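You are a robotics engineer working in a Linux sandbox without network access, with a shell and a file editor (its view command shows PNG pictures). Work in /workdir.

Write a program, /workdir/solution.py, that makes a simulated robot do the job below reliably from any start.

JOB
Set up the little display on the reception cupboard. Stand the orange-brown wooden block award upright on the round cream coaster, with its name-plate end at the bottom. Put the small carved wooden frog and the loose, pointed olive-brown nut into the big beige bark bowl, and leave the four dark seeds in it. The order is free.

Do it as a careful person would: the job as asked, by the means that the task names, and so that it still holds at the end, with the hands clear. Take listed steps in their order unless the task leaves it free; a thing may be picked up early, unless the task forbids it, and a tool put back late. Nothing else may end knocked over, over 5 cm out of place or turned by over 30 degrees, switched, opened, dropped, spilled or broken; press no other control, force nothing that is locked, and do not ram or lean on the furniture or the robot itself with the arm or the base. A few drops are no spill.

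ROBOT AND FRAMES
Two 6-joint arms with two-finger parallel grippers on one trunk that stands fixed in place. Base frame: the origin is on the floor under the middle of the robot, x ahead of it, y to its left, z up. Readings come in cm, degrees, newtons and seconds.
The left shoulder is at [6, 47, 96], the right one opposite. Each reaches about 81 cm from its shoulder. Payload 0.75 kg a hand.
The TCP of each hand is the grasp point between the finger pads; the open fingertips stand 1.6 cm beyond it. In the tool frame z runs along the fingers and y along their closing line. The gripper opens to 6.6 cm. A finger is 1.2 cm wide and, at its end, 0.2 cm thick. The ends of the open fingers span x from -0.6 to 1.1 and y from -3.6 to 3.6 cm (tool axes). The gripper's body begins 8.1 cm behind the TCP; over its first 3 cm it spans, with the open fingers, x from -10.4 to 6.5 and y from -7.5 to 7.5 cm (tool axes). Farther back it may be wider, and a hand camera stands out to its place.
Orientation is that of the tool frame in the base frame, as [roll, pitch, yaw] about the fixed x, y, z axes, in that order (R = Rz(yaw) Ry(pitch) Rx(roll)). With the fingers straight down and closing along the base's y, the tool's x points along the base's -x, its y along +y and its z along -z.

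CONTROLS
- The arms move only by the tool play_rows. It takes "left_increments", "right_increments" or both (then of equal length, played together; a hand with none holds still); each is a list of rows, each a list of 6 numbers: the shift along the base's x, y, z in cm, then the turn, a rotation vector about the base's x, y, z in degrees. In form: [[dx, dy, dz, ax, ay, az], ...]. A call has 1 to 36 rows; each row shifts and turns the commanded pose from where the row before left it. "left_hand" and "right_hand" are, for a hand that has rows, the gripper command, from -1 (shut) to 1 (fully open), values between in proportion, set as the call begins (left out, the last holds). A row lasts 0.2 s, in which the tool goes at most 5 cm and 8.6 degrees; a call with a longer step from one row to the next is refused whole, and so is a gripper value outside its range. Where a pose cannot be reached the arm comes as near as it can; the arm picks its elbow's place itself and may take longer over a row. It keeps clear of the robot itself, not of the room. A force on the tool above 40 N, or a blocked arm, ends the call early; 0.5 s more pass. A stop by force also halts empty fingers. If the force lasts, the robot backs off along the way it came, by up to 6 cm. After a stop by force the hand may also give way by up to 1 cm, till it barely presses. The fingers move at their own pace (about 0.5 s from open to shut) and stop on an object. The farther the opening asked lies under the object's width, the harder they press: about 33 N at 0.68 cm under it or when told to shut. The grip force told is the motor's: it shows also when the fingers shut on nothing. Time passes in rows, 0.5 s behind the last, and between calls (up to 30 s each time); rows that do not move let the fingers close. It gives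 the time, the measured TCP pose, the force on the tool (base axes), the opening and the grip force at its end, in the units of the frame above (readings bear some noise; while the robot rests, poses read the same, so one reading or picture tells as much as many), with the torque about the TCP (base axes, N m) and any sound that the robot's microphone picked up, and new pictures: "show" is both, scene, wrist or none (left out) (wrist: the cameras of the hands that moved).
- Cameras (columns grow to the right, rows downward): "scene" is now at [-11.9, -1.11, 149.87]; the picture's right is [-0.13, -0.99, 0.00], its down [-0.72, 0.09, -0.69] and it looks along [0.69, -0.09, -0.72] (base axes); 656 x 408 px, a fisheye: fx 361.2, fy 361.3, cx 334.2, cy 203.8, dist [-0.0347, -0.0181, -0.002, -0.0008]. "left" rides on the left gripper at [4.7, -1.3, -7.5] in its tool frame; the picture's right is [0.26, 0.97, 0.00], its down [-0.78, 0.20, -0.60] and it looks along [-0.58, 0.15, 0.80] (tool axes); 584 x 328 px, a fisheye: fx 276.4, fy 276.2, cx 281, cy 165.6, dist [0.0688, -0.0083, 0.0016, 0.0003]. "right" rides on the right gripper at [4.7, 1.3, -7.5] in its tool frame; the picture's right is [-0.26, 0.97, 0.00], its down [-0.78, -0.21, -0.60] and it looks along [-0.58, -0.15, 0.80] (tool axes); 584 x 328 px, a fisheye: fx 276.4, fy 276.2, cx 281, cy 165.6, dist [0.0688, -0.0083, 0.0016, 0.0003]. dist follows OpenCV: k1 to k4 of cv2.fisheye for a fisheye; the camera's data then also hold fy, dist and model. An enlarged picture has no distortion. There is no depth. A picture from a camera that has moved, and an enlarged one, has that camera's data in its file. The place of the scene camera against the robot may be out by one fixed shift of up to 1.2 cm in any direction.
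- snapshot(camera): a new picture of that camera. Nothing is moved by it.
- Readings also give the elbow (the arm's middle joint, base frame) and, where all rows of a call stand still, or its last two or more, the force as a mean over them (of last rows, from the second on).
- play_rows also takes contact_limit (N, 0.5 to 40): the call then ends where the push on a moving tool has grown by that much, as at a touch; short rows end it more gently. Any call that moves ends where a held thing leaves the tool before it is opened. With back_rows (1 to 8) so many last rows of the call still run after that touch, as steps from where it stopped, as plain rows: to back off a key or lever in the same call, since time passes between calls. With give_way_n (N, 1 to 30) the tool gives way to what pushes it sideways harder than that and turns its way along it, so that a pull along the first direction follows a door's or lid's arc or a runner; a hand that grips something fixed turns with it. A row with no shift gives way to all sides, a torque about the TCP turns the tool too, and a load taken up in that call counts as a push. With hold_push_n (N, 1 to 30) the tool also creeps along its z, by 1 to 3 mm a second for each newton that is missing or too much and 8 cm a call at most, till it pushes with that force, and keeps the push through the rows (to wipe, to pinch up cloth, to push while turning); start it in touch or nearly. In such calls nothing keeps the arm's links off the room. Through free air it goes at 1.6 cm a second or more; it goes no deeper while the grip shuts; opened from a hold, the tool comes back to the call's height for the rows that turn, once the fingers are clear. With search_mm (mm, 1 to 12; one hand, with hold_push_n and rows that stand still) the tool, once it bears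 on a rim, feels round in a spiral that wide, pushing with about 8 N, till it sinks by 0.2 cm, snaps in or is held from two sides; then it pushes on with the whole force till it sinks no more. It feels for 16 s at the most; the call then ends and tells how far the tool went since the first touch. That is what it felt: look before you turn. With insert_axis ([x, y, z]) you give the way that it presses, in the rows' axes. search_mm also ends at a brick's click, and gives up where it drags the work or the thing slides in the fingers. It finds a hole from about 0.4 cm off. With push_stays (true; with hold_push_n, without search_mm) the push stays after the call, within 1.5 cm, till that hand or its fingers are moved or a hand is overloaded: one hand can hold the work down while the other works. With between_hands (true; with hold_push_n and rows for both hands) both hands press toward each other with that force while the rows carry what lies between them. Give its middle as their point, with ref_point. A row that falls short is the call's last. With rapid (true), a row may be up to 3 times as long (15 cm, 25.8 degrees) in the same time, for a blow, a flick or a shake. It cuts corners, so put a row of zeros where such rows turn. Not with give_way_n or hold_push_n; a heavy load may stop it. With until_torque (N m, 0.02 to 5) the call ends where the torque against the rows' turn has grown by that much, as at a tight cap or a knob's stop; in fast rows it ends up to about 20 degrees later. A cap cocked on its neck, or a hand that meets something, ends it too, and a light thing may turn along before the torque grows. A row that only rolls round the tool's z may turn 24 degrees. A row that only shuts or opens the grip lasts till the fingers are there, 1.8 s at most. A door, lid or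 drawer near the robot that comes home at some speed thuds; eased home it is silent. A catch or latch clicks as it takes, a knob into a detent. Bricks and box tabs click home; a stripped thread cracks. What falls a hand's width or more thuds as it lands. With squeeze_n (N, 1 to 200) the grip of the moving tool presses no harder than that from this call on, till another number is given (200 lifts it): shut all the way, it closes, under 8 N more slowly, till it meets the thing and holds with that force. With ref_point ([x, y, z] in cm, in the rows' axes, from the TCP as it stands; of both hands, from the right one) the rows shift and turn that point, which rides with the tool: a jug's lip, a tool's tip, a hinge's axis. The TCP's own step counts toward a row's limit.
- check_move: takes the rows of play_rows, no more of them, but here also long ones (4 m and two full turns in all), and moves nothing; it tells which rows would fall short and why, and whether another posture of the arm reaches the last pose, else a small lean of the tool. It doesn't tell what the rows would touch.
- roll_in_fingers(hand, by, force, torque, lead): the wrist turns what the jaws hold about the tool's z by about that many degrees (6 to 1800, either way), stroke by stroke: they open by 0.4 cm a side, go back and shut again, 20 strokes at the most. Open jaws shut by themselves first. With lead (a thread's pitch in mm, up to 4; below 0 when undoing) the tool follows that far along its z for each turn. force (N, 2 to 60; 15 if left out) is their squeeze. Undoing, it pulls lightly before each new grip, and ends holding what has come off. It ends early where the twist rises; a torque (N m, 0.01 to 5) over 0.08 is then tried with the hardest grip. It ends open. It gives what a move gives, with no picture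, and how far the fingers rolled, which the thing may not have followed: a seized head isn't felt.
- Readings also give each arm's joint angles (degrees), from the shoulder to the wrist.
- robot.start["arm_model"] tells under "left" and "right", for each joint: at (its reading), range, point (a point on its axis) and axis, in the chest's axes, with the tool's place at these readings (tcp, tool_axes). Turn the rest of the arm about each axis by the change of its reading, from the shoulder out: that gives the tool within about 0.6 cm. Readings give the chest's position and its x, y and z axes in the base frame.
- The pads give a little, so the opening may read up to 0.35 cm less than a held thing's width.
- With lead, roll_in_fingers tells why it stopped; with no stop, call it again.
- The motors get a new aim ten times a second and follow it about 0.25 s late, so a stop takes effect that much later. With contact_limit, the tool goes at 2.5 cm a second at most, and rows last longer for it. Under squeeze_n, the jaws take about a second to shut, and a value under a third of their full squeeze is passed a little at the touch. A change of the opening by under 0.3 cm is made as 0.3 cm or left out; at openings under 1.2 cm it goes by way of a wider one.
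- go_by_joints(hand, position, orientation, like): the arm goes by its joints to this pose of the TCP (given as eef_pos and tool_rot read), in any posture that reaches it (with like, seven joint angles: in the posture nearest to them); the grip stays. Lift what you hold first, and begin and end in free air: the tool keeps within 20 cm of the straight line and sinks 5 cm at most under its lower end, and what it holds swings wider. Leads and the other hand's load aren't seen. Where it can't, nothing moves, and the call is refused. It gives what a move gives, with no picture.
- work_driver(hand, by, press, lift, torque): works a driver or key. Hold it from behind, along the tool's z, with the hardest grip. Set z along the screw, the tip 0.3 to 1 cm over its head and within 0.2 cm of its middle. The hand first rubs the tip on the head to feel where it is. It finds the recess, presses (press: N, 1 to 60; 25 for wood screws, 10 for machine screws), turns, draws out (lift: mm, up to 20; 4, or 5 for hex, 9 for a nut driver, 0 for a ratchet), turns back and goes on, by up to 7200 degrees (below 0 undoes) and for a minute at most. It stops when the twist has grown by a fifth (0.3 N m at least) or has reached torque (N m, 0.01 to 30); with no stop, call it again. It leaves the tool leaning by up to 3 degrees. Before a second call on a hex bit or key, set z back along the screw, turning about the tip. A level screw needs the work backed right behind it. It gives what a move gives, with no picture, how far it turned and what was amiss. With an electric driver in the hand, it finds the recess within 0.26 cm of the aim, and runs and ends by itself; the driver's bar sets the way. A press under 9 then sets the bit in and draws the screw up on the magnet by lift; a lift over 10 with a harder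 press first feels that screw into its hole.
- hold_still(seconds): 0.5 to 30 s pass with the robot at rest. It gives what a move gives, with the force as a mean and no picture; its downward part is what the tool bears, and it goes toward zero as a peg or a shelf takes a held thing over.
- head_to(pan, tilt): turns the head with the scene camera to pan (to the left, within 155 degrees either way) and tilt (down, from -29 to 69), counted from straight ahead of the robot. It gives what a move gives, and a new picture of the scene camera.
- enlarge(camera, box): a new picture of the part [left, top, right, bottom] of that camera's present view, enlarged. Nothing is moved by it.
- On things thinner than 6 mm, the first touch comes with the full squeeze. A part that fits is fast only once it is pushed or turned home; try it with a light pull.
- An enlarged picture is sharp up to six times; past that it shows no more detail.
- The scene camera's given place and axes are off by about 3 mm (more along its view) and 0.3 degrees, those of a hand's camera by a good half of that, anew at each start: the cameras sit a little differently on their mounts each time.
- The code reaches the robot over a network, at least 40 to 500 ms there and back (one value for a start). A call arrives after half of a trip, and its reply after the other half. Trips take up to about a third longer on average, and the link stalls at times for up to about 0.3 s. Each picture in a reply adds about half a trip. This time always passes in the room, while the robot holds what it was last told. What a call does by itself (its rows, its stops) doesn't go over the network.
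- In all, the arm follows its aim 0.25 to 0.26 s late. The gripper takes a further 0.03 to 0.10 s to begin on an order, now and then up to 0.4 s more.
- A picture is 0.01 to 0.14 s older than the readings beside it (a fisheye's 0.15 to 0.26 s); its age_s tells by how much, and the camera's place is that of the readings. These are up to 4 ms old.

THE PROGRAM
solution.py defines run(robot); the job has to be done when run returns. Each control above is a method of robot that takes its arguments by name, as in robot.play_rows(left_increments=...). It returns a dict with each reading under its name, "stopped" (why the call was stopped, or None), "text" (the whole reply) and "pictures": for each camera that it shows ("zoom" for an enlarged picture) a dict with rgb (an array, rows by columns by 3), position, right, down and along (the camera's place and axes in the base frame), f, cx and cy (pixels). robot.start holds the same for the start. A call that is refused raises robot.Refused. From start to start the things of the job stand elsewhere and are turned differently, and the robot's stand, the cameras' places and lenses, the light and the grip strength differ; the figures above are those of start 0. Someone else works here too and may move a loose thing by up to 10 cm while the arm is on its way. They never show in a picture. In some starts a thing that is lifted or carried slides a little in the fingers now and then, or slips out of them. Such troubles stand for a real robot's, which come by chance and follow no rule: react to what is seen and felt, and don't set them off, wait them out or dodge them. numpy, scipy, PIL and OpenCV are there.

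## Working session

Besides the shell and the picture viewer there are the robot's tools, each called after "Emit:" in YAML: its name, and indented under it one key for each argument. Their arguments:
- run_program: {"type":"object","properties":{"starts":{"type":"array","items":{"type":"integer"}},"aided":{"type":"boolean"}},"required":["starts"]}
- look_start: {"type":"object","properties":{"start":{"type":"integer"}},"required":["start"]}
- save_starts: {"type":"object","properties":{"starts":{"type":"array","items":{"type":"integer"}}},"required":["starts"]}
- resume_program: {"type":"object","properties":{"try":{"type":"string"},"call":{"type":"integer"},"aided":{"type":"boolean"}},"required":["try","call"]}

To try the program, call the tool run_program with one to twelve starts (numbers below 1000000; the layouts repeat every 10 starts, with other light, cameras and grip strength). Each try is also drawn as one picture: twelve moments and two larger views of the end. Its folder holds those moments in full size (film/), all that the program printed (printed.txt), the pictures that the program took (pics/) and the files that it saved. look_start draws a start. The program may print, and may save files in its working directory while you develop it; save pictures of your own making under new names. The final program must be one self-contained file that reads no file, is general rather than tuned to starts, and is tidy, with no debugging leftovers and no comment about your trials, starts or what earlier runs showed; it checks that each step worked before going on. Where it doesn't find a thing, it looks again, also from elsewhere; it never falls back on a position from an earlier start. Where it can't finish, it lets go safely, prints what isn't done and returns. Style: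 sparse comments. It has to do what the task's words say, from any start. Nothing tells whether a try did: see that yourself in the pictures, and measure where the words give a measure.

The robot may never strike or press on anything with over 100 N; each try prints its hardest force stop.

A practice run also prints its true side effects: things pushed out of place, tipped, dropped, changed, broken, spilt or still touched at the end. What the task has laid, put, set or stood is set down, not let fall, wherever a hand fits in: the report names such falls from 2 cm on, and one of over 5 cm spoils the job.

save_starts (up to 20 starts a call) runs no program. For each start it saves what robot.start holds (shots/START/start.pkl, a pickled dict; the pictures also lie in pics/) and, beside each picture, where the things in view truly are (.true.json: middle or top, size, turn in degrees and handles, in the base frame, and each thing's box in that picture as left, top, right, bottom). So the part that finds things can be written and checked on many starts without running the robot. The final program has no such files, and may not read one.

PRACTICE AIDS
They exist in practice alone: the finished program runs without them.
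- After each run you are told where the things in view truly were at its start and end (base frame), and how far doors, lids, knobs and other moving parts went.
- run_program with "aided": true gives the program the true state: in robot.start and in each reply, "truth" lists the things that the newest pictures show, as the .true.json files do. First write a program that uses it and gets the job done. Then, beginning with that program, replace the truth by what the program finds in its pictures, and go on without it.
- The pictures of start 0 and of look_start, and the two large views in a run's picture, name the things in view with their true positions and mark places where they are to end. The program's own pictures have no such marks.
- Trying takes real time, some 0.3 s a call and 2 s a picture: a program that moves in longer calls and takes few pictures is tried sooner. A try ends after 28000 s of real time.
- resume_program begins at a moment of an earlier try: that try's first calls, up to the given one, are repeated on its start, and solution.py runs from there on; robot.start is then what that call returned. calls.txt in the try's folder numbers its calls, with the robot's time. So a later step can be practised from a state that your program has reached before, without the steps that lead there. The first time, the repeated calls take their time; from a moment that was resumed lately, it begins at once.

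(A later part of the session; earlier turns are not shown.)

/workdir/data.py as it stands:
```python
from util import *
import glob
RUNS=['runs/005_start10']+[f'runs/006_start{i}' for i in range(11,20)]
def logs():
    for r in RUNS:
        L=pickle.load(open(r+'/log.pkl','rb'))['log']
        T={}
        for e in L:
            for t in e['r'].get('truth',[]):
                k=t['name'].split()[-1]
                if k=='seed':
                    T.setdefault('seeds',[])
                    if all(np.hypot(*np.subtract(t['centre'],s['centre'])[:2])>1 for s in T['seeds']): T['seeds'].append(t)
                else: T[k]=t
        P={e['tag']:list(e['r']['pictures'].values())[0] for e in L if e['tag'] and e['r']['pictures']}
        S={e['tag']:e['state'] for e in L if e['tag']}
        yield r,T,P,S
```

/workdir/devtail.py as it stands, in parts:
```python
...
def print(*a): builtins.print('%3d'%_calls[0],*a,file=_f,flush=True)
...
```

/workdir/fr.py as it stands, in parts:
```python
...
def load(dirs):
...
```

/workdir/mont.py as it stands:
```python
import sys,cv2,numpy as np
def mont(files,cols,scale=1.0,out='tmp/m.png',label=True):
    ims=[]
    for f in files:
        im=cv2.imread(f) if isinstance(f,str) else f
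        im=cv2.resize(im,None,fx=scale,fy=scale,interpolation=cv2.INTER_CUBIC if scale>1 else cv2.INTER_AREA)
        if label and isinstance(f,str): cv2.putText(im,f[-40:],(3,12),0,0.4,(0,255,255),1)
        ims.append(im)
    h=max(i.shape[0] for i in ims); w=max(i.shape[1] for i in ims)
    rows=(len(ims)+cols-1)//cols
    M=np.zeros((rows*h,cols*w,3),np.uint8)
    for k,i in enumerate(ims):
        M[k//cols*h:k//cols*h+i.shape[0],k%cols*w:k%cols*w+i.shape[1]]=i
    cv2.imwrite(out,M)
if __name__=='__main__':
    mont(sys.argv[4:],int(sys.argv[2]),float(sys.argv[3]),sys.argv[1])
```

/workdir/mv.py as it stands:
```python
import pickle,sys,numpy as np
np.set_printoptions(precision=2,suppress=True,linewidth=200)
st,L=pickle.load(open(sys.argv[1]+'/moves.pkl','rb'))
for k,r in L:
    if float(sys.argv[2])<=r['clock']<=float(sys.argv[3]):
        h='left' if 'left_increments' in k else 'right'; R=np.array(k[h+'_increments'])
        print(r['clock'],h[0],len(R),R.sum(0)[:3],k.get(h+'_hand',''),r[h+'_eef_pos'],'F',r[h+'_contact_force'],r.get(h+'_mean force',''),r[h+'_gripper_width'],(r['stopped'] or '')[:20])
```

```bash
cd /workdir && cat src/50_plan.py; cat devtail.py; cat show.sh
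```

```text
# ---------------------------------------------------------------- planning
# A cost of 0 is easy; from LIMIT on, a pose is not taken.

LIMIT = 12.0
# The room wanted around each kind of thing, and the least that will do.
ROOM = {'cupboard': (2.8, 1.2), 'award': (2.0, 0.8), 'bowl': (1.0, 0.1), 'seed': (0.7, 0.0),
        'frog': (1.2, 0.3), 'nut': (1.2, 0.3), 'coaster': (0.0, -0.6)}
# Rail, the two cameras and the wrist, in the left tool's frame.
BODY = np.vstack([grid([-1.9, 1.9], span(-7.5, 7.5, 2.5), [-8.1, -10.6]), grid([-3.3, 3.3], [-3, 0, 3], [-8.1]),
                  *[grid([x], [-2.3, 0, 2.3], [z]) for x, z in
                    ((-10.5, -10.3), (-11.5, -12.5), (-7.3, -14.4), (-8, -11), (-5.5, -11))],
                  np.vstack([1.4 * np.eye(3), -1.4 * np.eye(3)]) + [5.3, -1.5, -8.7],
                  *[ring(3.4, z, 8)[0] for z in (-14, -18, -22)]])
TIPS = 24
Grasp = collections.namedtuple('Grasp', 'cost pos rot opening')


def excess(value, easy, limit):
    """0 up to `easy`, 1 at `limit`, steep beyond."""
    t = np.maximum((value - easy) / (limit - easy), 0)
    return t * t + 25 * np.maximum(t - 1, 0)


def placed(points, pos, rot):
    return points @ rot.swapaxes(-1, -2) + pos[..., None, :]


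def hand_points(arm, width):
    sections = finger_points(width).swapaxes(0, 1)
    tips = [sections[0] + share * (sections[1] - sections[0]) for share in (0, 0.25, 0.5, 0.75)]
    return np.vstack([np.reshape([*tips, *sections[1:]], (-1, 3)), BODY * [1, arm.sign, 1]])


def crowding(points, things, pad=0.0):
    return sum(excess(t.distance(points).min(-1) - pad * (t.kind != 'coaster'), *ROOM[t.kind]) for t in things)


def strain(arm, pos, rot):
    q = arm.joints(pos, rot).T
    stretch = norm(pos - HAND * rot[..., 2] - arm.shoulder - arm.errors[6:])
    return (excess(stretch, 55.5, 58.6) + excess(q[1], 60, 67) + excess(np.abs(q[3]), 120, 160)
            + excess(q[4], 110, 120) + excess(q[4], 28, 14) + excess(np.abs(q[5]), 140, 165))


def pose_cost(arm, pos, rot, width, things, pad=0.0):
    points = placed(hand_points(arm, width), pos, rot)
    deck = box_distance(points - [0, 0, 89], np.array([18, 70, 3])).min(-1)
    return (strain(arm, pos, rot) + crowding(points, things, pad) + excess(deck, 3, 1)
            + excess(points[..., TIPS:, 2].min(-1) - TOP, 1.8, 0.8))


def cheapest(rough, exact, count):
    """Index and cost of the best candidate; `exact` adds to `rough`, and is worked out only where it matters."""
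    order = np.argsort(rough)
    order = order[rough[order] < LIMIT]
    best = (None, LIMIT)
    for start in range(0, len(order), count):
        batch = order[start:start + count]
        if rough[batch[0]] >= best[1]:
            break
        total = rough[batch] + exact(batch)
        if total.min() < best[1]:
            best = (batch[np.argmin(total)], total.min())
    return best


def grip_line(thing):
    """Where the thing is taken: the point, the axis that the fingers close along, and its width there."""
    if thing.kind == 'award':
        return thing.pos + UP * (rest_height('award', thing.rot) - 3.0), thing.rot[:, 1], 4.0
    if thing.kind == 'nut':
        return thing.pos + UP * 0.1, thing.rot[:, 1], 2.8
    if abs(thing.rot[2, 1]) > 0.7:
        return thing.pos + thing.rot @ [0.2, 0, -0.55], thing.rot[:, 2], 4.0
    return thing.pos + thing.rot @ [0.2, 0, 0] + UP * 0.8, thing.rot[:, 1], 2.45


def grasps(arm, thing, things):
    """The best grasp for each way round and each lean of the hand, cheapest first."""
    point, across, width = grip_line(thing)
    if abs(across[2]) > 0.5:
        return []
    heading = np.degrees(np.arctan2(-across[0], across[1]))
    skews = span(-24, 24, 12) if thing.kind == 'nut' else [0]
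    alongs = [0, -1.7, 1.7] if thing.kind == 'frog' else [0]
    flip, lean, tilt, skew, along, spare = grid([0, 180], span(-40, 40, 8), span(-18, 18, 6), skews, alongs,
                                                [2.6, 1.5]).T
    rot = Rotation.from_euler('ZYX', np.stack([heading + flip + skew, lean, tilt], 1), degrees=True).as_matrix() @ DOWN
    opening = np.minimum(width + spare + np.abs(skew) / 40, OPEN)
    lowest = point[2] + 1.6 * rot[:, 2, 2] - 0.6 * np.abs(rot[:, 2, 0]) - (opening / 2 + 0.2) * np.abs(rot[:, 2, 1])
    back = np.maximum(thing.pos[2] - rest_height(thing.kind, thing.rot) + 0.4 - lowest, 0) / -rot[:, 2, 2]
    pos = point - back[:, None] * rot[:, :, 2] + along[:, None] * np.cross(across, UP)
    rough = (strain(arm, pos, rot) + 0.6 * (lean / 30) ** 2 + (tilt / 10) ** 2 + (skew / 20) ** 2
             + 0.5 * np.abs(along) + 0.6 * (spare < 2) + excess(back, 0.8, 1.35))

    def exact(batch):
        cost = np.zeros(len(batch))
        for wide in np.unique(opening[batch]):
            same = opening[batch] == wide
            p, r = pos[batch[same]], rot[batch[same]]
            cost[same] = np.max([pose_cost(arm, p - way * r[:, :, 2], r, wide, things) for way in (0, 2, 5)], 0)
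        return cost - strain(arm, pos[batch], rot[batch])

    found = []
    for group in np.unique(flip + lean):
        i, cost = cheapest(np.where(flip + lean == group, rough, LIMIT), exact, 24)
        if i is not None:
            found.append(Grasp(cost, pos[i], rot[i], opening[i]))
    return sorted(found, key=lambda g: g.cost)


def fetch_cost(arm, spots, things):
    """Roughly what it costs the arm to take the thing up again from each of the spots."""
    point, across, width = grip_line(spots.at(0))
    point = spots.pos + spots.rot @ spots.at(0).local(point) + UP * 0.6
    across = spots.rot @ (across @ spots.rot[0])
    free = np.flatnonzero(spots.cost < LIMIT)
    best = np.full(len(point), 2 * LIMIT)
    for flip, lean in grid([0, 180], span(-30, 30, 15)):
        heading = np.degrees(np.arctan2(-across[:, 0], across[:, 1])) + flip
        rot = turn(heading[:, None] * UP) @ turn(0, lean, 0) @ DOWN
        batch = free[strain(arm, point[free], rot[free]) < best[free]] if len(free) else free
        if len(batch):
            cost = pose_cost(arm, point[batch], rot[batch], min(width + 2.6, OPEN), things, 0.5)
            best[batch] = np.minimum(best[batch], cost + 0.6 * (lean / 30) ** 2)
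    return best


def gripped(thing, pos, rot):
    """The thing in the tool's frame, as the closing fingers will centre and square it."""
    point, across, _ = grip_line(thing)
    point, across = (point - pos) @ rot, across @ rot
    square = np.degrees(np.cross(across, [0, np.sign(across[1]), 0]))
    if thing.kind == 'nut':
        square = rot[2] * (square @ rot[2])
    return thing.seen_from(pos, rot).moved(turn(square), [0, -point[1], 0], point)


class Spots:
    """Poses in which a thing may be set down, with what each costs and how high it has to come in."""

    def __init__(self, thing, places, step, things, rise):
        rest = level(thing)
        index, yaw = grid(np.arange(len(places)), np.arange(0, 360, step)).T
        self.thing, self.rise = thing, rise
        self.pos = places[index.astype(int)] + UP * rest_height(thing.kind, rest)
        self.rot = turn(yaw[:, None] * UP) @ rest
        self.cost = crowding(placed(thing.shape.skin[::2], self.pos, self.rot), things)

    def at(self, i):
        return self.thing.at(self.pos[i], self.rot[i])

    def hand(self, i, load):
        rot = self.rot[i] @ load.rot.T
        return self.pos[i] - rot @ load.pos, rot


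def level(thing):
    """The resting orientation that is nearest to the thing's own."""
    rest = max([np.eye(3), *FALLEN[thing.kind], turn(0, -90, 0), turn(-90, 0, 0)][:5],
               key=lambda r: r[2] @ thing.rot[2])
    return turn(np.degrees(np.cross(thing.rot @ rest[2], UP))) @ thing.rot


def setting(arm, load, rot, spots, things):
    """The best of the spots for a load that is now held with the tool at `rot`: its index and cost."""
    pos, rots = spots.hand(slice(None), load)
    width = grip_line(spots.at(0))[2] + 1.0
    roll = np.abs(arm.joints(pos, rots)[:, 5] - arm.joints(pos.mean(0), rot)[5])
    rough = spots.cost + strain(arm, pos, rots) + 0.3 * (angle_between(rots, rot) / 90) ** 2 + excess(roll, 150, 175)

    def exact(batch):
        p, r = pos[batch], rots[batch]
        rises = span(0, spots.rise + 1, 2)
        return np.max([pose_cost(arm, p + UP * z, r, width, things) for z in rises], 0) - strain(arm, p, r)

    return cheapest(rough, exact, 150)


def vantage(arm, point, distance, rot, things):
    """A pose near `rot` from which the hand camera sees the point, that far ahead of the fingers."""
    tilt_x, tilt_y, yaw = grid(span(-30, 30, 10), span(-30, 30, 10), [0, 20, -20, 45, -45, 90, -90, 135, -135, 180]).T
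    rots = turn(np.stack([tilt_x, tilt_y, 0 * yaw], 1)) @ turn(yaw[:, None] * UP) @ rot
    pos = point + rots @ [1.5, 0, -distance]
    rough = strain(arm, pos, rots) + (np.hypot(tilt_x, tilt_y) / 25) ** 2 + np.abs(yaw) / 60

    def exact(batch):
        p, r = pos[batch], rots[batch]
        sight = point + np.linspace(0.1, 1, 14)[:, None] * (p + r @ [4.7, 0, -7.5] - point)[:, None]
        blocked = sum(t.distance(sight).min(-1) < 0.7 for t in things if t.distance(point) > 0.7)
        return pose_cost(arm, p, r, OPEN, things, 1.0 if arm.located else 2.0) - strain(arm, p, r) + 5 * blocked

    i, _ = cheapest(rough, exact, 60)
    if i is None:
        raise Trouble(f'the {arm.side} hand finds no place to look from')
    return pos[i], rots[i]


def route(arm, start, end, load, width, things):
    """Poses along a clear way, or None; a load is kept low and over the top."""
    shares = np.linspace(0, 1, 33)
    timings = np.array([shares, np.clip(2 * shares - 1, 0, 1), np.clip(2 * shares, 0, 1)])
    first, last = arm.joints(*start), arm.joints(*end)
    turns = [swing(start[1], end[1], t) if load else arm.poses(first + t[:, None] * (last - first))[1]
             for t in timings]
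    cupboard = next(t for t in things if t.kind == 'cupboard')
    ways = []
    for detour in grid([0, -4, -9, -15, 4, 8], [0, -5, 5, -10, 10], [0, 3, 7, 13]):
        for legs in ((0, 1), (0.33, 0.67), (0, 0.5), (0.5, 1))[:4 if detour.any() else 1]:
            corners = np.vstack([start[0], start[0] + np.outer(legs, end[0] - start[0]) + detour, end[0]])
            along = np.r_[0, np.cumsum(norm(np.diff(corners, axis=0)) + 1e-6)]
            ways.append((np.stack([np.interp(shares * along[-1], along, c) for c in corners.T], 1), along[-1]))
    paths, lengths = map(np.array, zip(*ways))
    fear = 0 if load is None else 2.0 if load.kind == 'award' else 0.3
    rough = 0.04 * (lengths - lengths[0]) + fear * (paths - paths[0])[..., 2].mean(1)

    def exact(batch):
        way, timing = divmod(batch[0], 3)
        path, rots = paths[way], turns[timing]
        pad = 0.3 * np.minimum(np.minimum(shares, 1 - shares) * lengths[way], 4 if load else 7)
        cost = pose_cost(arm, path, rots, width, things, pad)
        if load:
            cost += crowding(placed(load.skin, path, rots), things, pad)
            cost += excess(cupboard.local(path + rots @ load.pos)[:, 0], 4, 1)
        jump = np.abs(np.diff(arm.joints(path, rots), axis=0)).max()
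        allowed = np.maximum(cost[0] * np.minimum(2 - 4 * shares, 1), cost[-1] * np.minimum(4 * shares - 2, 1))
        return np.array([(cost - np.maximum(allowed, 0)).max() + LIMIT * (jump > 60)])

    i, _ = cheapest((rough[:, None] + [0, 0.4, 0.4]).ravel(), exact, 1)
    return None if i is None else (paths[i // 3][1:], turns[i % 3][1:])



# ======================= dev hooks
import builtins, traceback, time, pickle
np.set_printoptions(precision=1, suppress=True, linewidth=200)
_f=open('out.txt','w'); _T={}; _n=[0]; _clock=[0]; _calls=[0]; _keep=[]; _L=[]
def print(*a): builtins.print('%3d'%_calls[0],*a,file=_f,flush=True)
class _R:
    def __init__(s,r): s.r=r; s.start=r.start; s.Refused=r.Refused; _truth(r.start)
    def __getattr__(s,n):
        def f(**k):
            _calls[0]+=1
            r=getattr(s.r,n)(**k); _truth(r); _clock[0]=r.get('clock',_clock[0])
            if n=='play_rows': _L.append((k,{a:b for a,b in r.items() if a not in('pictures','text','truth')}))
            if r.get('stopped'): print('STOP',r['clock'],r['stopped'][:90])
            for h in('left','right'):
                if h+"_increments" in k and VERBOSE>1: print('   rows',len(k[h+'_increments']),r[h+'_eef_pos'],r[h+'_contact_force'],r[h+'_gripper_width'])
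            return r
        return f
VERBOSE=False
def _truth(r):
    for t in r.get('truth',[]): _T[t['name'].split()[-1]]=t
def _save(view,things,tag,extra=()):
    im=np.ascontiguousarray(view.rgb[:,:,::-1]).copy()
    for ts,col in((things,(0,255,0)),(extra,(255,255,0))):
        if ts:
            p,t,w=edges_of(view,list(ts)); uv=view.project(p)
            for u,v in uv[(np.abs(uv)<2000).all(1)]: cv2.circle(im,(int(u+.5),int(v+.5)),1,col,-1)
    cv2.putText(im,'%d %s'%(_calls[0],tag),(3,14),0,.5,(0,255,255),1)
    cv2.imwrite('v%03d_%s.jpg'%(_calls[0],tag.replace(' ','_')),im)
_D=[]
def _dump(v,w,arm,tag):
    _D.append(dict(n=_calls[0],tag=tag,png=cv2.imencode('.png',v.rgb)[1],pos=v.pos,rot=v.rot,focal=v.focal,centre=v.centre,dist=v.dist,world={k:(t.kind,t.pos,t.rot,t.score) for k,t in w.items()},
      arm=arm and (arm.side,arm.pos,arm.rot,arm.width,arm.load and (arm.load.kind,arm.held.pos,arm.held.rot)),truth=dict(_T)))
def _d(t):
    s='%s %s y%.0f s%.2f'%(t.kind,t.pos,t.yaw,t.score)
    if t.rot[2,2]<.99: s+=' tilt%.0f'%np.degrees(np.arccos(max(t.rot[2,2],-1)))
    return s
def _wrap(cls,name,after=None,before=None):
    f=getattr(cls,name)
    def g(s,*a,**k):
        b=before(s,*a) if before else None
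        r=f(s,*a,**k)
        if after: after(s,r,b,*a)
        return r
    setattr(cls,name,g)
_reg=register
def register(*a):
    r=_reg(*a); _reg.last=r; _reg.n+=1; return r
_reg.n=0
def _look(s,v,b,arm):
    r=_reg.last
    print(' look',arm.side[0],'sc%.2f'%r.score,'n%d'%(_reg.n-b[2]),'d',arm.pos-b[0],rotvec(arm.rot@b[1].T),'cal',arm.lasting)
    _save(v,s.others(),'look',[arm.held] if arm.load else []); _dump(v,s.world,arm,'look')
_wrap(Job,'look',_look,lambda s,arm:(arm.pos,arm.rot,_reg.n+bool(arm.load)))
def _cl(s,r,b,arm,v):
    t=_T.get(arm.load.kind)
    print('  load' if r<.5 else '  SLID',arm.load.kind,'d',arm.load.pos-b.pos,rotvec(arm.load.rot@b.rot.T),'w',arm.width,'at',arm.held.pos,'sc%.2f'%_reg.last.score,*(['true',t['centre'],t['tilt']] if t else []))
    _save(v,[b.moved(arm.rot,arm.pos)],'load',[arm.held])
_wrap(Job,'check_load',_cl,lambda s,arm,v:arm.load)
def _cf(s,r,b,v,name,*a):
    print('  confirm' if s.world[name] is not b and s.world[name].score>.45 else '  WEAK',_d(s.world[name]),_keep[-1],'moved',s.world[name].pos-b.pos)
    _save(v,s.others(),'look')
_wrap(Job,'confirm',_cf,lambda s,v,name,*a:s.world[name])
_tr=Job.track
def _track(s,v,name,*a,**k):
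    r=_tr(s,v,name,*a,**k); _keep.append((name,r and round(float(r.score),2))); return r
Job.track=_track
def _hv(s,r,b): s._views=r; _keep.clear()
_wrap(Job,'head_views',_hv)
def _sv(s,r,b):
    print('SURVEY t=%.0f'%_clock[0],' | '.join(_d(t) for k,t in s.world.items() if t is not b.get(k) and t.kind!='seed'),'seeds',sum(t.kind=='seed' for t in s.others()),[(k[0][0],k[1]) for k in _keep if k[1] is not None])
    for i,v in enumerate(s._views): _save(v,s.others(),'head%d'%i); _dump(v,s.world,None,'head')
_wrap(Job,'survey',_sv,lambda s:dict(s.world))
def _pk(s,p):
    g=p.grasp; print('PLAN',p.arm.side,p.name,getattr(p.goal,'side',p.goal),'c%.1f g%.1f lean%.0f tilt%.0f o%.1f'%(p.cost,g.cost,*np.degrees(np.arcsin(g.rot[2,:2])),g.opening),p.spot.pos)
_wrap(Job,'pick',None,_pk)
def _st(s,r,b,pos,rot,*a):
    if VERBOSE or norm(pos-s.pos)>.35: print('  settle',b[0]-pos,'->',s.pos-pos,'%.1f'%angle_between(rot,s.rot),'calls',_calls[0]-b[1])
_wrap(Arm,'reach',_st,lambda s,*a:(s.pos,_calls[0]))
_wrap(Arm,'lower',lambda s,r,b,m:print('  lower',s.pos-b[0],'calls',_calls[0]-b[1],'base z %.2f'%(s.held.skin[:,2].min())),lambda s,m:(s.pos,_calls[0]))
_wrap(Arm,'grip',lambda s,r,b,w:print('  shut',s.width,'hand moved',s.pos-b) if w==0 else None,lambda s,w:s.pos)
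def _fo(s,r,b,pos,rot,pace):
    e=s.pos-pos[-1]
    if norm(e)>.8 or VERBOSE: print('  follow',s.side[0],pace[0],'err',e,rotvec(s.rot@rot[-1].T),'dq',s.joints(s.pos,s.rot)-s.joints(pos[-1],rot[-1]))
_wrap(Arm,'follow',_fo,lambda s,*a:(s.joints(s.pos,s.rot),s.lead))
_run=run
def run(robot):
    t0=time.process_time()
    try: _run(_R(robot))
    except Exception: print(traceback.format_exc())
    pickle.dump(({a:b for a,b in robot.start.items() if a!='pictures'},_L),open('moves.pkl','wb'))
    pickle.dump(_D,open('views.pkl','wb'))
    print('END clock %.0f cpu %.0f'%(_clock[0],time.process_time()-t0))
#!/bin/bash
# show.sh dir [exclude regex]
sed 's/  */ /g; s/\[ /[/g; s/\([ [-]\)0\./\1./g' $1/out.txt | grep -Ev "^ *[0-9]* (${2:-look|follow|settle|confirm|load})" | cut -c1-${3:-210}
```

```bash
cd /workdir && tail -n 70 runs/014_start23/out.txt | cut -c1-230; tail -30 runs/014_start23/printed.txt | cut -c1-250
```

```text
 32   load award d [ 0.   0.  -0.1] [-0.   0.5 -0. ] w 4.05 at [42.4 21.6 78.5] sc0.75 true [43.2, 19.9, 78.4] 4
 34   load award d [-0.1 -0.  -0.1] [-0.1  0.  -0.1] w 4.05 at [43.8 24.9 78.5] sc0.75 true [44.7, 23.2, 78.3] 5
 36   load award d [ 0.1 -0.   0. ] [-0.1 -0.4  0.1] w 4.05 at [45.3 28.2 78.5] sc0.81 true [46.2, 26.6, 78.4] 6
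 39   load award d [0. 0. 0.] [-0.  0.  0.] w 4.05 at [45.3 28.2 78.5] sc0.81 true [46.1, 26.6, 78.3] 6
 39  look l sc0.00 n2 d [ 0.1 -0.  -0. ] [-0.   0.1  0.1] cal [-0.1 -0.   0.5  2.3 -1.1 -0.1 -0.8  1.3 -0.1]
 46   lower [ 0.2 -0.1 -0.7] calls 4 base z 70.67
 51  look l sc0.72 n1 d [0.  0.3 0. ] [0.  0.1 0.3] cal [-0.  -0.1  0.5  2.1 -1.  -0.  -0.8  1.4 -0.1]
 51   confirm award [45.3 28.4 76.8] y26 s0.74 ('award', 0.74) moved [-0.  -0.1 -0. ]
 54 SURVEY t=78  seeds 4 [('b', 0.86), ('a', 0.91), ('c', 0.6), ('f', 0.71), ('n', 0.94)]
 54 PLAN left nut right c0.9 g0.2 lean-16 tilt0 o5.4 [40.5  0.1 71.2]
 56   follow l 3.5 err [-0.2  0.6 -1.4] [ 1.7  1.  -0.1] dq [0.1 1.4 0.3 0.4 0.2 0.1]
 57  look l sc0.71 n1 d [-0.1 -0.3  0.1] [-0.2 -0.3 -0.2] cal [-0.1 -0.1  0.5  2.3 -1.1 -0.1 -0.9  1.4 -0.1]
 57   confirm nut [48.6 13.  71.2] y13 s0.78 ('nut', 0.78) moved [ 0. -0. -0.]
 59  look l sc0.71 n1 d [-0.2 -0.2  0. ] [-0.2  0.2  0.4] cal [-0.1 -0.1  0.5  2.3 -1.  -0.4 -0.9  1.3 -0.1]
 59   confirm nut [48.5 13.  71.2] y11 s0.74 ('nut', 0.74) moved [-0.  0.  0.]
 64   shut 2.62 hand moved [ 0.1 -0.   0. ]
 66   load nut d [ 0.1 -0.1 -0.3] [ 5.  -2.  -1.9] w 2.62 at [48.5 12.9 73.6] sc0.72 true [49.1, 11.2, 73.3] 0
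 68   load nut d [ 0.1  0.  -0. ] [-0.1 -0.6  0.9] w 2.62 at [46.   8.4 72.8] sc0.79 true [46.7, 6.7, 72.4] 2
 70   load nut d [ 0.  -0.1 -0.1] [ 3.3 -1.8 -2.2] w 2.59 at [43.4  3.8 72.7] sc0.81 true [44.1, 2.0, 72.3] 2
 72   load nut d [-0.  0.  0.] [ 0.  0. -0.] w 2.59 at [40.3  0.4 72.8] sc0.76 true [40.9, -1.4, 72.3] 4
 73   load nut d [-0. -0.  0.] [-0.  0.  0.] w 2.59 at [40.3  0.4 72.8] sc0.77 true [40.9, -1.4, 72.3] 4
 73  look l sc0.36 n2 d [ 0.3  0.2 -0.1] [ 0.2 -0.3 -0.3] cal [-0.1 -0.1  0.5  2.3 -1.  -0.3 -0.9  1.3 -0.1]
 79   lower [ 0.2 -0.2 -0.4] calls 3 base z 70.49
 84  look l sc0.78 n1 d [-0.4  0.1 -0. ] [ 0.1  0.2 -0.1] cal [-0.2 -0.2  0.6  2.3 -1.1 -0.3 -0.9  1.4 -0.1]
 84   confirm nut [40.4  0.  71.2] y-73 s0.70 ('nut', 0.7) moved [-0.  -0.1  0. ]
 85   follow l 3.5 err [ 0.1 -0.6  1.3] [ 0.2 -1.5  0.3] dq [-1.8 -0.5 -2.2  0.3  1.2 -2. ]
 87 SURVEY t=131  seeds 4 [('b', 0.85), ('a', 0.91), ('c', 0.65), ('f', 0.7), ('n', 0.92), ('n', 0.9)]
 87 PLAN right nut bowl c0.7 g0.2 lean16 tilt-0 o5.4 [52.  -8.2 72.4]
 89   follow r 3.5 err [-0.6 -0.  -0.8] [-1.3 -0.2  0.1] dq [ 0.8 -0.1  1.8 -1.2 -1.1  1.1]
 90  look r sc0.75 n1 d [-0.2  1.8 -0.1] [ 4.3  1.3 -2.3] cal [ 0.   0.2 -0.1  4.3 -1.4  1.   0.1  0.2 -0.1]
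 92  look r sc0.76 n1 d [0.3 0.  0.2] [-0.1 -0.4 -0.5] cal [-0.2  0.  -0.1  4.1 -1.4  1.3  0.1  0.4 -0. ]
 92   confirm nut [40.5 -0.  71.2] y-70 s0.63 ('nut', 0.63) moved [ 0.1 -0.1  0. ]
 94  look r sc0.76 n1 d [-0.1  0.2 -0.3] [-0.3 -0.7  0.8] cal [ 0.1  0.1 -0.   3.4 -1.8  1.3 -0.   0.5 -0.1]
 94   confirm nut [40.5 -0.1 71.2] y-68 s0.71 ('nut', 0.71) moved [ 0. -0. -0.]
102   shut 2.62 hand moved [ 0.   0.  -0.1]
104   SLID nut d [ 0.2 -0.1 -0.5] [ 4.8 -0.8  5.5] w 2.62 at [40.2 -0.  73.7] sc0.75 true [40.8, -2.1, 73.3] 1
106   load nut d [-0. -0.  0.] [-0.3  0.3  0.5] w 2.62 at [38.6 -4.3 79.2] sc0.85 true [39.2, -6.1, 78.7] 4
108   load nut d [ 0. -0. -0.] [ 0.  0. -0.] w 2.62 at [40.6 -9.8 81.3] sc0.76 true [41.2, -11.4, 80.8] 5
110   load nut d [-0. -0. -0.] [ 0.9 -0.6  0.1] w 2.62 at [ 45.8 -13.8  80.7] sc0.74 true [46.3, -15.3, 80.3] 7
113   load nut d [ 0. -0. -0.] [ 0.5 -0.3  0.8] w 2.62 at [ 45.8 -13.8  80.7] sc0.76 true [46.3, -15.3, 80.3] 7
113  look r sc0.71 n1 d [-0.3  0.2  0. ] [ 0.2  0.2 -0.2] cal [ 0.1  0.1  0.   3.4 -2.   1.3 -0.1  0.5 -0.1]
119   lower [ 0.   0.2 -0.1] calls 2 base z 71.80
124  look r sc0.68 n1 d [-0.1 -0.1 -0. ] [-0.1  0.1 -0.1] cal [ 0.1  0.1  0.1  3.4 -2.   1.3 -0.1  0.6 -0.1]
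124   confirm nut [ 45.7 -13.3  72.4] y-7 s0.46 ('nut', 0.46) moved [0.  0.4 0. ]
125   follow r 3.5 err [0.4 0.1 1. ] [ 0.9 -1.1  0.3] dq [-0.5  0.3 -2.2  1.2  1.1 -0.7]
127 SURVEY t=199  seeds 4 [('b', 0.86), ('a', 0.91), ('c', 0.6), ('f', 0.68)]
127 PLAN right frog bowl c1.1 g0.0 lean0 tilt0 o5.1 [ 52.1 -22.1  73.7]
129   follow r 3.5 err [-0.4  0.  -0.9] [-0.4  1.4 -0. ] dq [ 0.2  1.2  0.3  0.2 -0.   0.1]
130  look r sc0.68 n1 d [-0.7  0.4  0. ] [ 0.2  1.  -0.5] cal [-0.4 -0.   0.3  3.7 -1.7  0.9 -0.3  1.  -0.1]
130   confirm frog [ 41.  -29.6  72.5] y-94 s0.57 ('frog', 0.57) moved [ 0.1 -0.  -0. ]
132  look r sc0.64 n1 d [-0.1  0.1 -0. ] [-0.1 -0.2  0. ] cal [-0.6 -0.1  0.5  3.6 -1.7  0.9 -0.4  1.4 -0. ]
132   confirm frog [ 41.  -29.6  72.5] y-95 s0.72 ('frog', 0.72) moved [ 0. -0. -0.]
138   shut 2.32 hand moved [ 0. -0. -0.]
140   load frog d [ 0.2 -0.1 -0.2] [ 0.1  0.5 -0.3] w 2.32 at [ 41.4 -29.7  74.9] sc0.71 true [42.2, -31.3, 74.7] 1
141 STOP 237.8 stopped in row 7 (right hand): the held thing left the tool; the commanded pose is now the
141 the frog slipped out of the fingers
146 SURVEY t=245 frog [ 51.2 -31.6  71.2] y-24 s0.83 tilt90 seeds 4 [('b', 0.86), ('a', 0.92), ('c', 0.6)]
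146 nothing that is left can be found and reached
148 SURVEY t=245  seeds 4 [('b', 0.86), ('a', 0.91), ('c', 0.62), ('f', 0.83)]
148 nothing that is left can be found and reached
150 SURVEY t=245  seeds 4 [('b', 0.86), ('a', 0.91), ('c', 0.62), ('f', 0.83)]
150 nothing that is left can be found and reached
152 SURVEY t=245  seeds 4 [('b', 0.86), ('a', 0.91), ('c', 0.62), ('f', 0.84)]
152 nothing that is left can be found and reached
154 SURVEY t=245  seeds 4 [('b', 0.86), ('a', 0.92), ('c', 0.59), ('f', 0.83)]
154 nothing that is left can be found and reached
156 SURVEY t=245  seeds 4 [('b', 0.86), ('a', 0.91), ('c', 0.62), ('f', 0.82)]
156 nothing that is left can be found and reached
156 not done: frog
156 END clock 245 cpu 67
```

View /workdir/runs/014_start23/film.png

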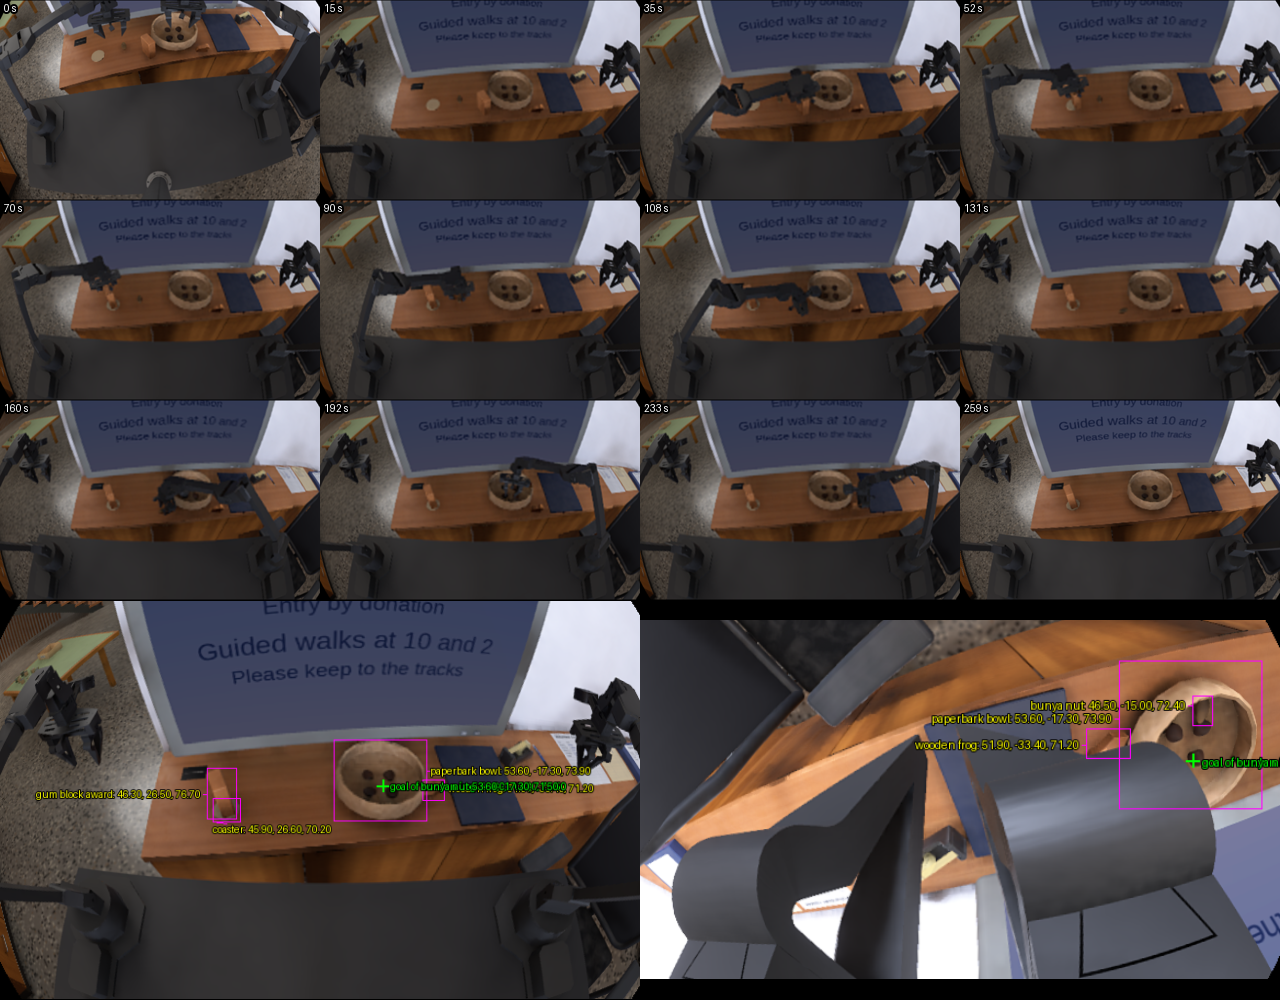

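```bash
cd /workdir && cat lib.py t5.py | head -90; python3 mont.py tmp/m.png 2 1.0 runs/014_start23/v146_head1.jpg runs/014_start23/v140_load.jpg; python3 mv.py runs/014_start23 228 241
```

```text
import glob
for f in sorted(glob.glob('/workdir/src/*.py')): exec(compile(open(f).read(),f,'exec'))
from mont import mont
import pickle
np.set_printoptions(precision=2,suppress=True,linewidth=170)
def true_things(T):
    W={}
    for k in('award','frog','nut','coaster','bowl'):
        t=T[k]; W[k]=Thing(k,t['centre'][:2]+[70+SHAPES[k].half[2]],turn(0,0,t['yaw']+(90 if k=='nut' else 0)))
    off=W['bowl'].pos-[53.6,-17.3,73.9]
    W['cupboard']=Thing('cupboard',np.array([34.3,0,70])+off,turn(0,0,6.2))
    for i,t in enumerate(T.get('seeds',[])): W[f'seed{i}']=Thing('seed',t['centre'])
    return W
def draw(view,things,s=1,col=(0,255,0),im=None):
    if im is None:
        im=cv2.resize(np.ascontiguousarray(view.rgb[:,:,::-1]),None,fx=s,fy=s,interpolation=cv2.INTER_CUBIC)
    if things:
        p,t,w=edges_of(view,list(things))
        uv=view.project(p); ok=view.pixels(uv)[2]
        for (u,v) in uv[ok]: cv2.circle(im,(int((u+.5)*s),int((v+.5)*s)),1,col,-1)
    return im
def load_views(d):
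    for o in pickle.load(open(d+'/views.pkl','rb')):
        R=o['rot']; v=View(dict(position=o['pos'],right=R[:,0],down=R[:,1],along=R[:,2],f=o['focal'][0],fy=o['focal'][1],cx=o['centre'][0],cy=o['centre'][1],dist=o['dist'],rgb=cv2.imdecode(o['png'],1)))
        W={k:Thing(*t) for k,t in o['world'].items()}
        if o['arm']:
            side,p,r,w,l=o['arm']; v.blind=widened(finger_mask(v,p,r,w),7)
            if l: v.blind|=widened(silhouette(v,Thing(*l).skin),10)
        take_colours(v,W); yield o,v,W
from lib import *
from data import logs
import time
class R:
    start={'left_eef_pos':[28,48,108],'right_eef_pos':[28,-52,108],'left_tool_rot':[180,0,180],'right_tool_rot':[180,0,180],'left_gripper_width':6.6,'right_gripper_width':6.6}
def desc(rot):
    return 'lean%3.0f tilt%3.0f'%(np.degrees(np.arcsin(rot[2,0])),np.degrees(np.arcsin(rot[2,1])))
def setp(a,p,r): a.pos=p; a.rot=r
Arm.wrist=lambda a,p,r:p-HAND*r[:,2]-a.shoulder
def go(j,a,p,r):
    w=route(a,(a.pos,a.rot),(p,r),a.load,a.width,j.others())
    if w is None: raise Trouble('no way')
    P,Rr=w; L=norm(np.diff(np.vstack([a.pos,P]),axis=0)).sum()-norm(p-a.pos); setp(a,p,r); return '%.0f'%L
for r,T,P,S in logs():
    j=Job(R); j.world=true_things(T); print(r[-2:])
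    for n in range(7):
        t0=time.process_time()
        if not j.undone(): break
        p=j.next_plan()
        if p is None: print('  NO PLAN',j.undone()); break
        a=p.arm; g=p.grasp; th=j.world[p.name]; load=gripped(th,g.pos,g.rot); rot=p.spot.rot@load.rot.T; pos=p.spot.pos-rot@load.pos
        line='  %s %s->%s c%.1f g%.1f %s o%.1f d%.1f -> %s d%.1f yaw%.0f'%(a.side[0],p.name,getattr(p.goal,'side',p.goal),p.cost,g.cost,desc(g.rot),g.opening,norm(a.wrist(g.pos,g.rot)),p.spot.pos[:2].round(0),norm(a.wrist(pos,rot)),angle_between(rot,g.rot))
        if p.goal=='bowl':
            H=placed(hand_points(a,grip_line(th)[2]+1),pos,rot)
            line+=' r%.1f wall %.1f/%.1f seed %.1f/%.1f'%(norm((p.spot.pos-j.world['bowl'].pos)[:2]),j.world['bowl'].distance(H).min(),j.world['bowl'].distance(p.spot.skin).min(),min(t.distance(H).min() for t in j.others() if t.kind=='seed'),min(t.distance(p.spot.skin).min() for t in j.others() if t.kind=='seed'))
        line+=' det'
        try:
            a.width=6.6
            line+=' '+go(j,a,*vantage(a,g.pos,13,g.rot,j.others())); a.located=True
            line+=' '+go(j,a,g.pos+g.rot@[1,0,-6],g.rot)
            setp(a,g.pos+UP*LIFT,g.rot); a.load=load; a.width=grip_line(th)[2]; j.world.pop(p.name)
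            line+=' '+go(j,a,pos+UP*(7.9 if p.goal=='bowl' else 1.5),rot)
            a.load=None; j.world[p.name]=p.spot; setp(a,pos+UP*6,rot); a.width+=1.2
            line+=' '+go(j,a,*vantage(a,p.spot.pos+UP*(4 if p.name=='award' else 0),12,a.rot,j.others()))
            line+=' '+go(j,a,PARKED[a.side],DOWN)
        except Trouble as e: line+=' !! '+str(e); a.load=None; j.world[p.name]=p.spot; setp(a,PARKED[a.side],DOWN)
        j.moves[p.name]+=1
        if p.cost>2.2 or p.name=='frog' or '!!' in line: print(line,'%.0fs'%(time.process_time()-t0))
228.2 r 4 [-0.18  0.25 -0.91]  [41.51, -31.74, 73.34] F [-8.0, -5.1, 7.4]  5.0 
229.6 r 4 [ 0.58 -0.2   0.62]  [42.02, -32.05, 73.49] F [-1.8, -1.5, -0.1]  5.0 
230.8 r 2 [0. 0. 0.] -1.0 [42.04, -32.07, 73.49] F [-2.1, -0.8, 0.5] [-1.39, -0.97, 0.44] 2.32 
232.6 r 6 [ 0.13 -0.02  2.94]  [42.16, -32.05, 75.65] F [8.1, 4.6, -10.1]  2.32 
237.8 r 7 [-0.27 -2.48  4.99]  [42.1, -34.53, 80.84] F [0.6, 1.4, -1.1]  0.0 stopped in row 7 (ri
239.0 r 2 [0. 0. 0.] -0.6363636363636364 [42.1, -34.54, 80.84] F [0.0, 1.8, 1.7] [0.52, 1.23, 0.53] 1.19 
```

View /workdir/tmp/m.png

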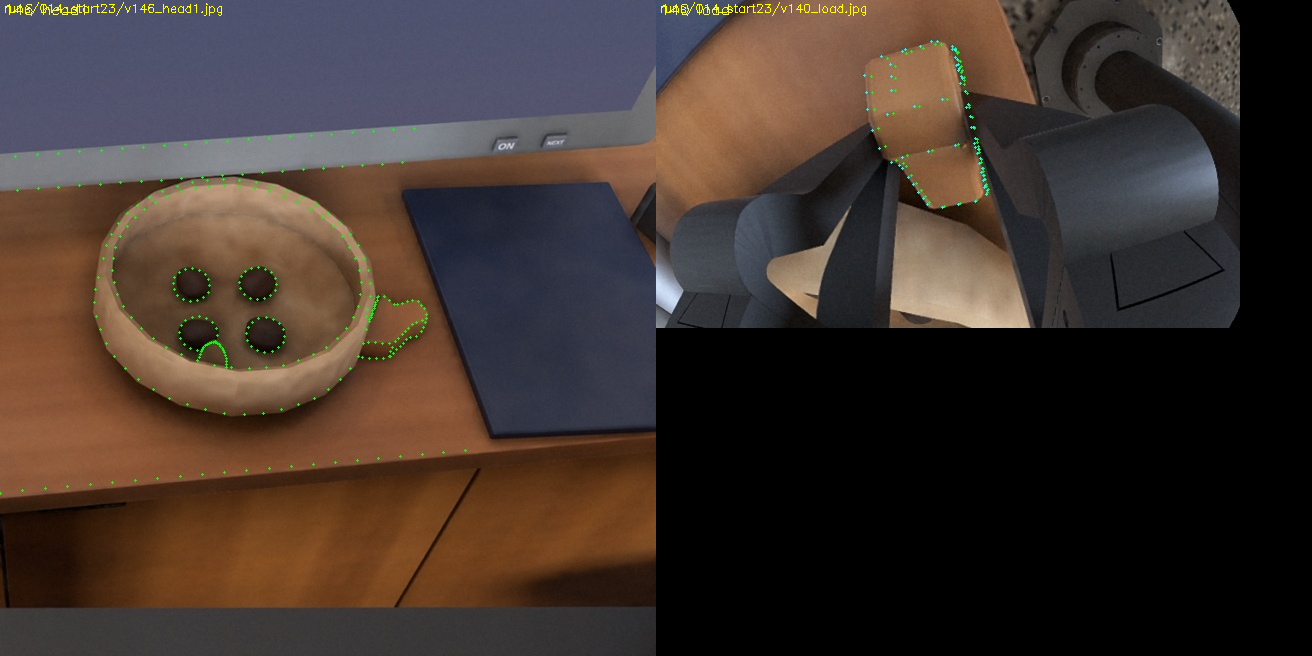

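```bash
cd /workdir && ls runs | tr '\n' ' '; echo; for f in $(grep -l "slipped\|left the tool" runs/*/out.txt); do echo == $f; grep -B3 -A4 "left the tool" $f | sed 's/  */ /g' | cut -c1-170; done; grep -h "has moved\|not where" runs/*/out.txt | head; cat runs/014_start23/calls.txt | sed -n 136,146p
```

```text
002_start1 003_start0 003_start2 004_start0 005_start10 006_start11 006_start12 006_start13 006_start14 006_start15 006_start16 006_start17 006_start18 006_start19 007_start2 008_start4 009_start4 010_start0 010_start2 010_start5 010_start7 011_start16 011_start2 012_start0 012_start1 012_start2 012_start3 012_start6 012_start7 013_start0 013_start15 013_start2 013_start7 013_start8 013_start9 014_start20 014_start21 014_start22 014_start23 014_start24 014_start25 014_start26 014_start27 
== runs/012_start0/out.txt
== runs/012_start2/out.txt
== runs/012_start7/out.txt
== runs/013_start0/out.txt
211 confirm frog [ 44.1 -26.9 72.5] y127 s0.59 ('frog', 0.59) moved [-0. 0. 0.]
216 shut 2.28 hand moved [0.1 0.1 0. ]
218 load frog d [ 0.1 -0.1 -0.3] [ 0.3 -0.2 -0.4] w 2.28 at [ 43.9 -26.8 74.8] sc0.64 true [43.7, -26.1, 74.5] 1
219 STOP 391.4 stopped in row 6 (right hand): the held thing left the tool; the commanded pose is now the
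219 the frog slipped out of the fingers
222 follow r 3.5 err [0.3 0.2 0.9] [ 1.1 -0. -0.3] dq [-0.5 0.8 -2.3 1.1 1.7 -0.1]
224 SURVEY t=400 bowl [ 57.1 -14.6 73.9] y-0 s0.73 | nut [57.1 -7.1 72.4] y41 s0.58 | frog [ 47.4 -28.6 72.5] y133 s0.66 seeds 4 [('b', 0.73), ('a', 0.75), ('c', 0.45)]
224 PLAN right frog bowl c2.0 g1.5 lean16 tilt6 o4.0 [ 50.2 -13.7 73.7]
== runs/014_start23/out.txt
132 confirm frog [ 41. -29.6 72.5] y-95 s0.72 ('frog', 0.72) moved [ 0. -0. -0.]
138 shut 2.32 hand moved [ 0. -0. -0.]
140 load frog d [ 0.2 -0.1 -0.2] [ 0.1 0.5 -0.3] w 2.32 at [ 41.4 -29.7 74.9] sc0.71 true [42.2, -31.3, 74.7] 1
141 STOP 237.8 stopped in row 7 (right hand): the held thing left the tool; the commanded pose is now the
141 the frog slipped out of the fingers
146 SURVEY t=245 frog [ 51.2 -31.6 71.2] y-24 s0.83 tilt90 seeds 4 [('b', 0.86), ('a', 0.92), ('c', 0.6)]
146 nothing that is left can be found and reached
148 SURVEY t=245 seeds 4 [('b', 0.86), ('a', 0.91), ('c', 0.62), ('f', 0.83)]
114 the nut is not where it was seen
 51 the nut is not where it was seen
 59 the nut is not where it was seen
 67 the nut is not where it was seen
 75 the nut is not where it was seen
 83 the nut is not where it was seen
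 91 the nut is not where it was seen
103 the nut is not where it was seen
160 the nut is not where it was seen
137 the nut is not where it was seen
136 228.2 s play_rows
137 229.6 s play_rows
138 230.8 s play_rows
139 232.6 s play_rows
140 232.7 s snapshot
141 237.8 s play_rows
142 239.0 s play_rows
143 241.6 s play_rows
144 245.4 s play_rows
145 245.5 s enlarge
146 245.6 s enlarge
```

```bash
cd /workdir && for f in runs/012_start{0,2,7}/out.txt; do echo == $f; grep -B2 -A5 "slipped" $f | sed 's/  */ /g' | cut -c1-170; done; grep -c "" runs/014_start23/pics/* 2>/dev/null | tail -3; ls runs/014_start23/pics | tail -32 | head -12; python3 - <<E
import pickle
s,L=pickle.load(open('runs/014_start23/moves.pkl','rb'))
for k,r in L:
    if r['stopped'] and 'held' in r['stopped']: print(k); print({a:b for a,b in r.items() if 'left_' not in a})
E
```

```text
== runs/012_start0/out.txt
left_joint angles: [42.5, 44.5, 0.0, 61.9, -6.3, 65.0, 83.1]
left_elbow: [24.71, 29.88,
 53 the award slipped out of the fingers
 54 follow l 3.5 err [ 0.5 -0.4 1.3] [-1.8 0.1 0.2] dq [ 0.4 1.1 -3.3 -1.8 2.3 -0. ]
 56 SURVEY t=112 bowl [ 57.1 -14.6 73.9] y-0 s0.72 | award [49.8 4. 76.2] y43 s0.73 seeds 4 [('b', 0.72), ('c', 0.97), ('f', 0.66), ('n', 0.59)]
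 56 PLAN left award coaster c1.3 g1.2 lean-8 tilt-6 o6.6 [49.3 25.7 76.8]
 58 follow l 3.5 err [-0.3 0.4 -1.1] [1.9 0.6 0.4] dq [-0.3 0.8 0.5 0.7 0.8 -0.6]
 59 look l sc0.60 n1 d [-0.1 0.1 -0. ] [-0. 0.1 0. ] cal [-0.1 -0.1 -0.2 0.3 0.7 -0.1 0.1 -0.4 0.1]
== runs/012_start2/out.txt
left_joint angles: [42.2, 31.2, 0.0, 85.7, -11.2, 56.9, 44.9]
left_elbow: [21.3, 33.09, 118
 58 the award slipped out of the fingers
 59 follow l 3.5 err [ 0.2 -0.1 0.9] [-0.8 -0.8 0.2] dq [ 0.6 0. -1.8 -0.9 1. 0.3]
 61 SURVEY t=123 nut [38.9 14.5 71.2] y-6 s0.66 | award [42.7 11.1 76.3] y17 s0.82 seeds 4 [('b', 0.84), ('c', 0.98), ('f', 0.73), ('n', 0.0)]
 61 PLAN left award coaster c0.0 g0.0 lean0 tilt0 o6.6 [43.4 26.3 76.7]
 63 follow l 3.5 err [ 0. 0. -1.] [ 1.7 0.7 -0.3] dq [-0.3 1.8 -1.2 0.7 1.1 -0.1]
 64 look l sc0.63 n1 d [-0. -0.1 -0.1] [-0.1 0.1 0.2] cal [ 1.3 -0.7 -0.1 -6.2 0.8 -0.6 -0.5 0.6 0.1]
--
left_joint angles: [-0.9, -23.8, 0.0, 109.4, -6.0, 93.3, -3.2]
left_elbow: [-0.7, 46.89, 
270 the frog slipped out of the fingers
273 follow r 3.5 err [0.5 0.2 0.8] [-0.7 -0.8 0.2] dq [ 1.2 0.3 -1.7 -0.6 0.5 0.9]
276 follow r 3.5 err [-0.1 -0.4 -1. ] [-1.3 0.9 -0.2] dq [-0. 1. 0.2 -0.6 0.4 0.2]
277 look r sc0.74 n1 d [-0.1 -0.1 0. ] [-0.1 0. 0.3] cal [ 1.8 0.2 0. -4.3 -1.5 0.4 -0.7 -0.4 -0.2]
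279 follow l 3.5 err [-0.1 0.3 -1.3] [ 1.1 1.1 -0.1] dq [ 0.1 1.4 0.3 -0. -0. 0.2]
280 look l sc0.70 n1 d [0.1 0.1 0.1] [ 0. -0.2 0.1] cal [ 1.7 -1.1 0.3 -6.4 1. -0.3 -0.7 0.1 0. ]
== runs/012_start7/out.txt
left_joint angles: [0.8, -26.8, 0.0, 108.3, -1.7, 96.1, 2.7]
left_elbow: [-2.21, 47.1, 1
151 the frog slipped out of the fingers
154 follow r 3.5 err [0.3 0.4 1.1] [-0. -1.5 -0. ] dq [ 0.8 -0.4 -1.8 0.4 0.8 0.8]
156 SURVEY t=302 frog [ 40.6 -32.3 71.2] y76 s0.82 tilt90 seeds 4 [('b', 0.88), ('a', 0.8), ('c', 0.54)]
156 PLAN right frog bowl c2.3 g0.0 lean0 tilt0 o6.6 [ 50.1 -21.2 72.4]
159 look r sc0.42 n2 d [ 0.3 -0.3 0. ] [-0.2 -0.3 0.1] cal [-1.7 -0.1 0.4 1.8 -1.1 -3. 0.2 1.2 0. ]
159 confirm frog [ 40.6 -32.3 71.2] y76 s0.42 tilt90 moved [-0. 0. -0.]
runs/014_start23/pics/185_zoom.png:3663
runs/014_start23/pics/187_zoom.json:1
runs/014_start23/pics/187_zoom.png:3830
153_zoom.json
153_zoom.png
157_right.json
157_right.png
160_right.json
160_right.png
169_right.json
169_right.png
175_zoom.json
175_zoom.png
176_zoom.json
176_zoom.png
{'right_increments': [[-0.0413, -0.2924, 0.6232, 0.014, 0.0607, 0.4462], [-0.0635, -0.6253, 1.2486, -0.0844, 0.0579, 0.6766], [-0.0646, -0.6255, 1.2488, -0.0868, 0.0607, 0.6704], [-0.0478, -0.4689, 0.9372, -0.0665, 0.0475, 0.4985], [-0.0333, -0.3127, 0.6246, -0.0446, 0.0328, 0.3304], [-0.0183, -0.1566, 0.3119, -0.0222, 0.0167, 0.1648], [0.0, 0.0, 0.0, 0.0, 0.0, 0.0]]}
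{'stopped': 'stopped in row 7 (right hand): the held thing left the tool; the commanded pose is now the measured one', 'clock': 237.8, 'right_eef_pos': [42.1, -34.53, 80.84], 'right_tool_rot': [-179.6, -2.5, -88.5], 'right_contact_force': [0.6, 1.4, -1.1], 'right_wrist_torque': [-0.08, -0.04, 0.03], 'right_gripper_width': 0.0, 'right_finger_force': 18.0, 'right_joint angles': [20.4, 22.0, 0.0, 112.0, -3.5, 46.6, -68.8], 'right_elbow': [21.7, -41.21, 121.61], "right joints allow a turn about the tool's z of": [240.0, -100.0], 'chest position': [-0.0, 0.0, 95.99], 'chest axes': [[1.0, 0.0, 0.0], [0.0, 1.0, 0.0], [0.0, 0.0, 1.0]], 'head pan, tilt': [0.0, 52.1], 'stops so far': '1, the hardest at 40 N', 'stopped in row 7 (right hand)': 'the held thing left the tool; the commanded pose is now the measured one'}
```

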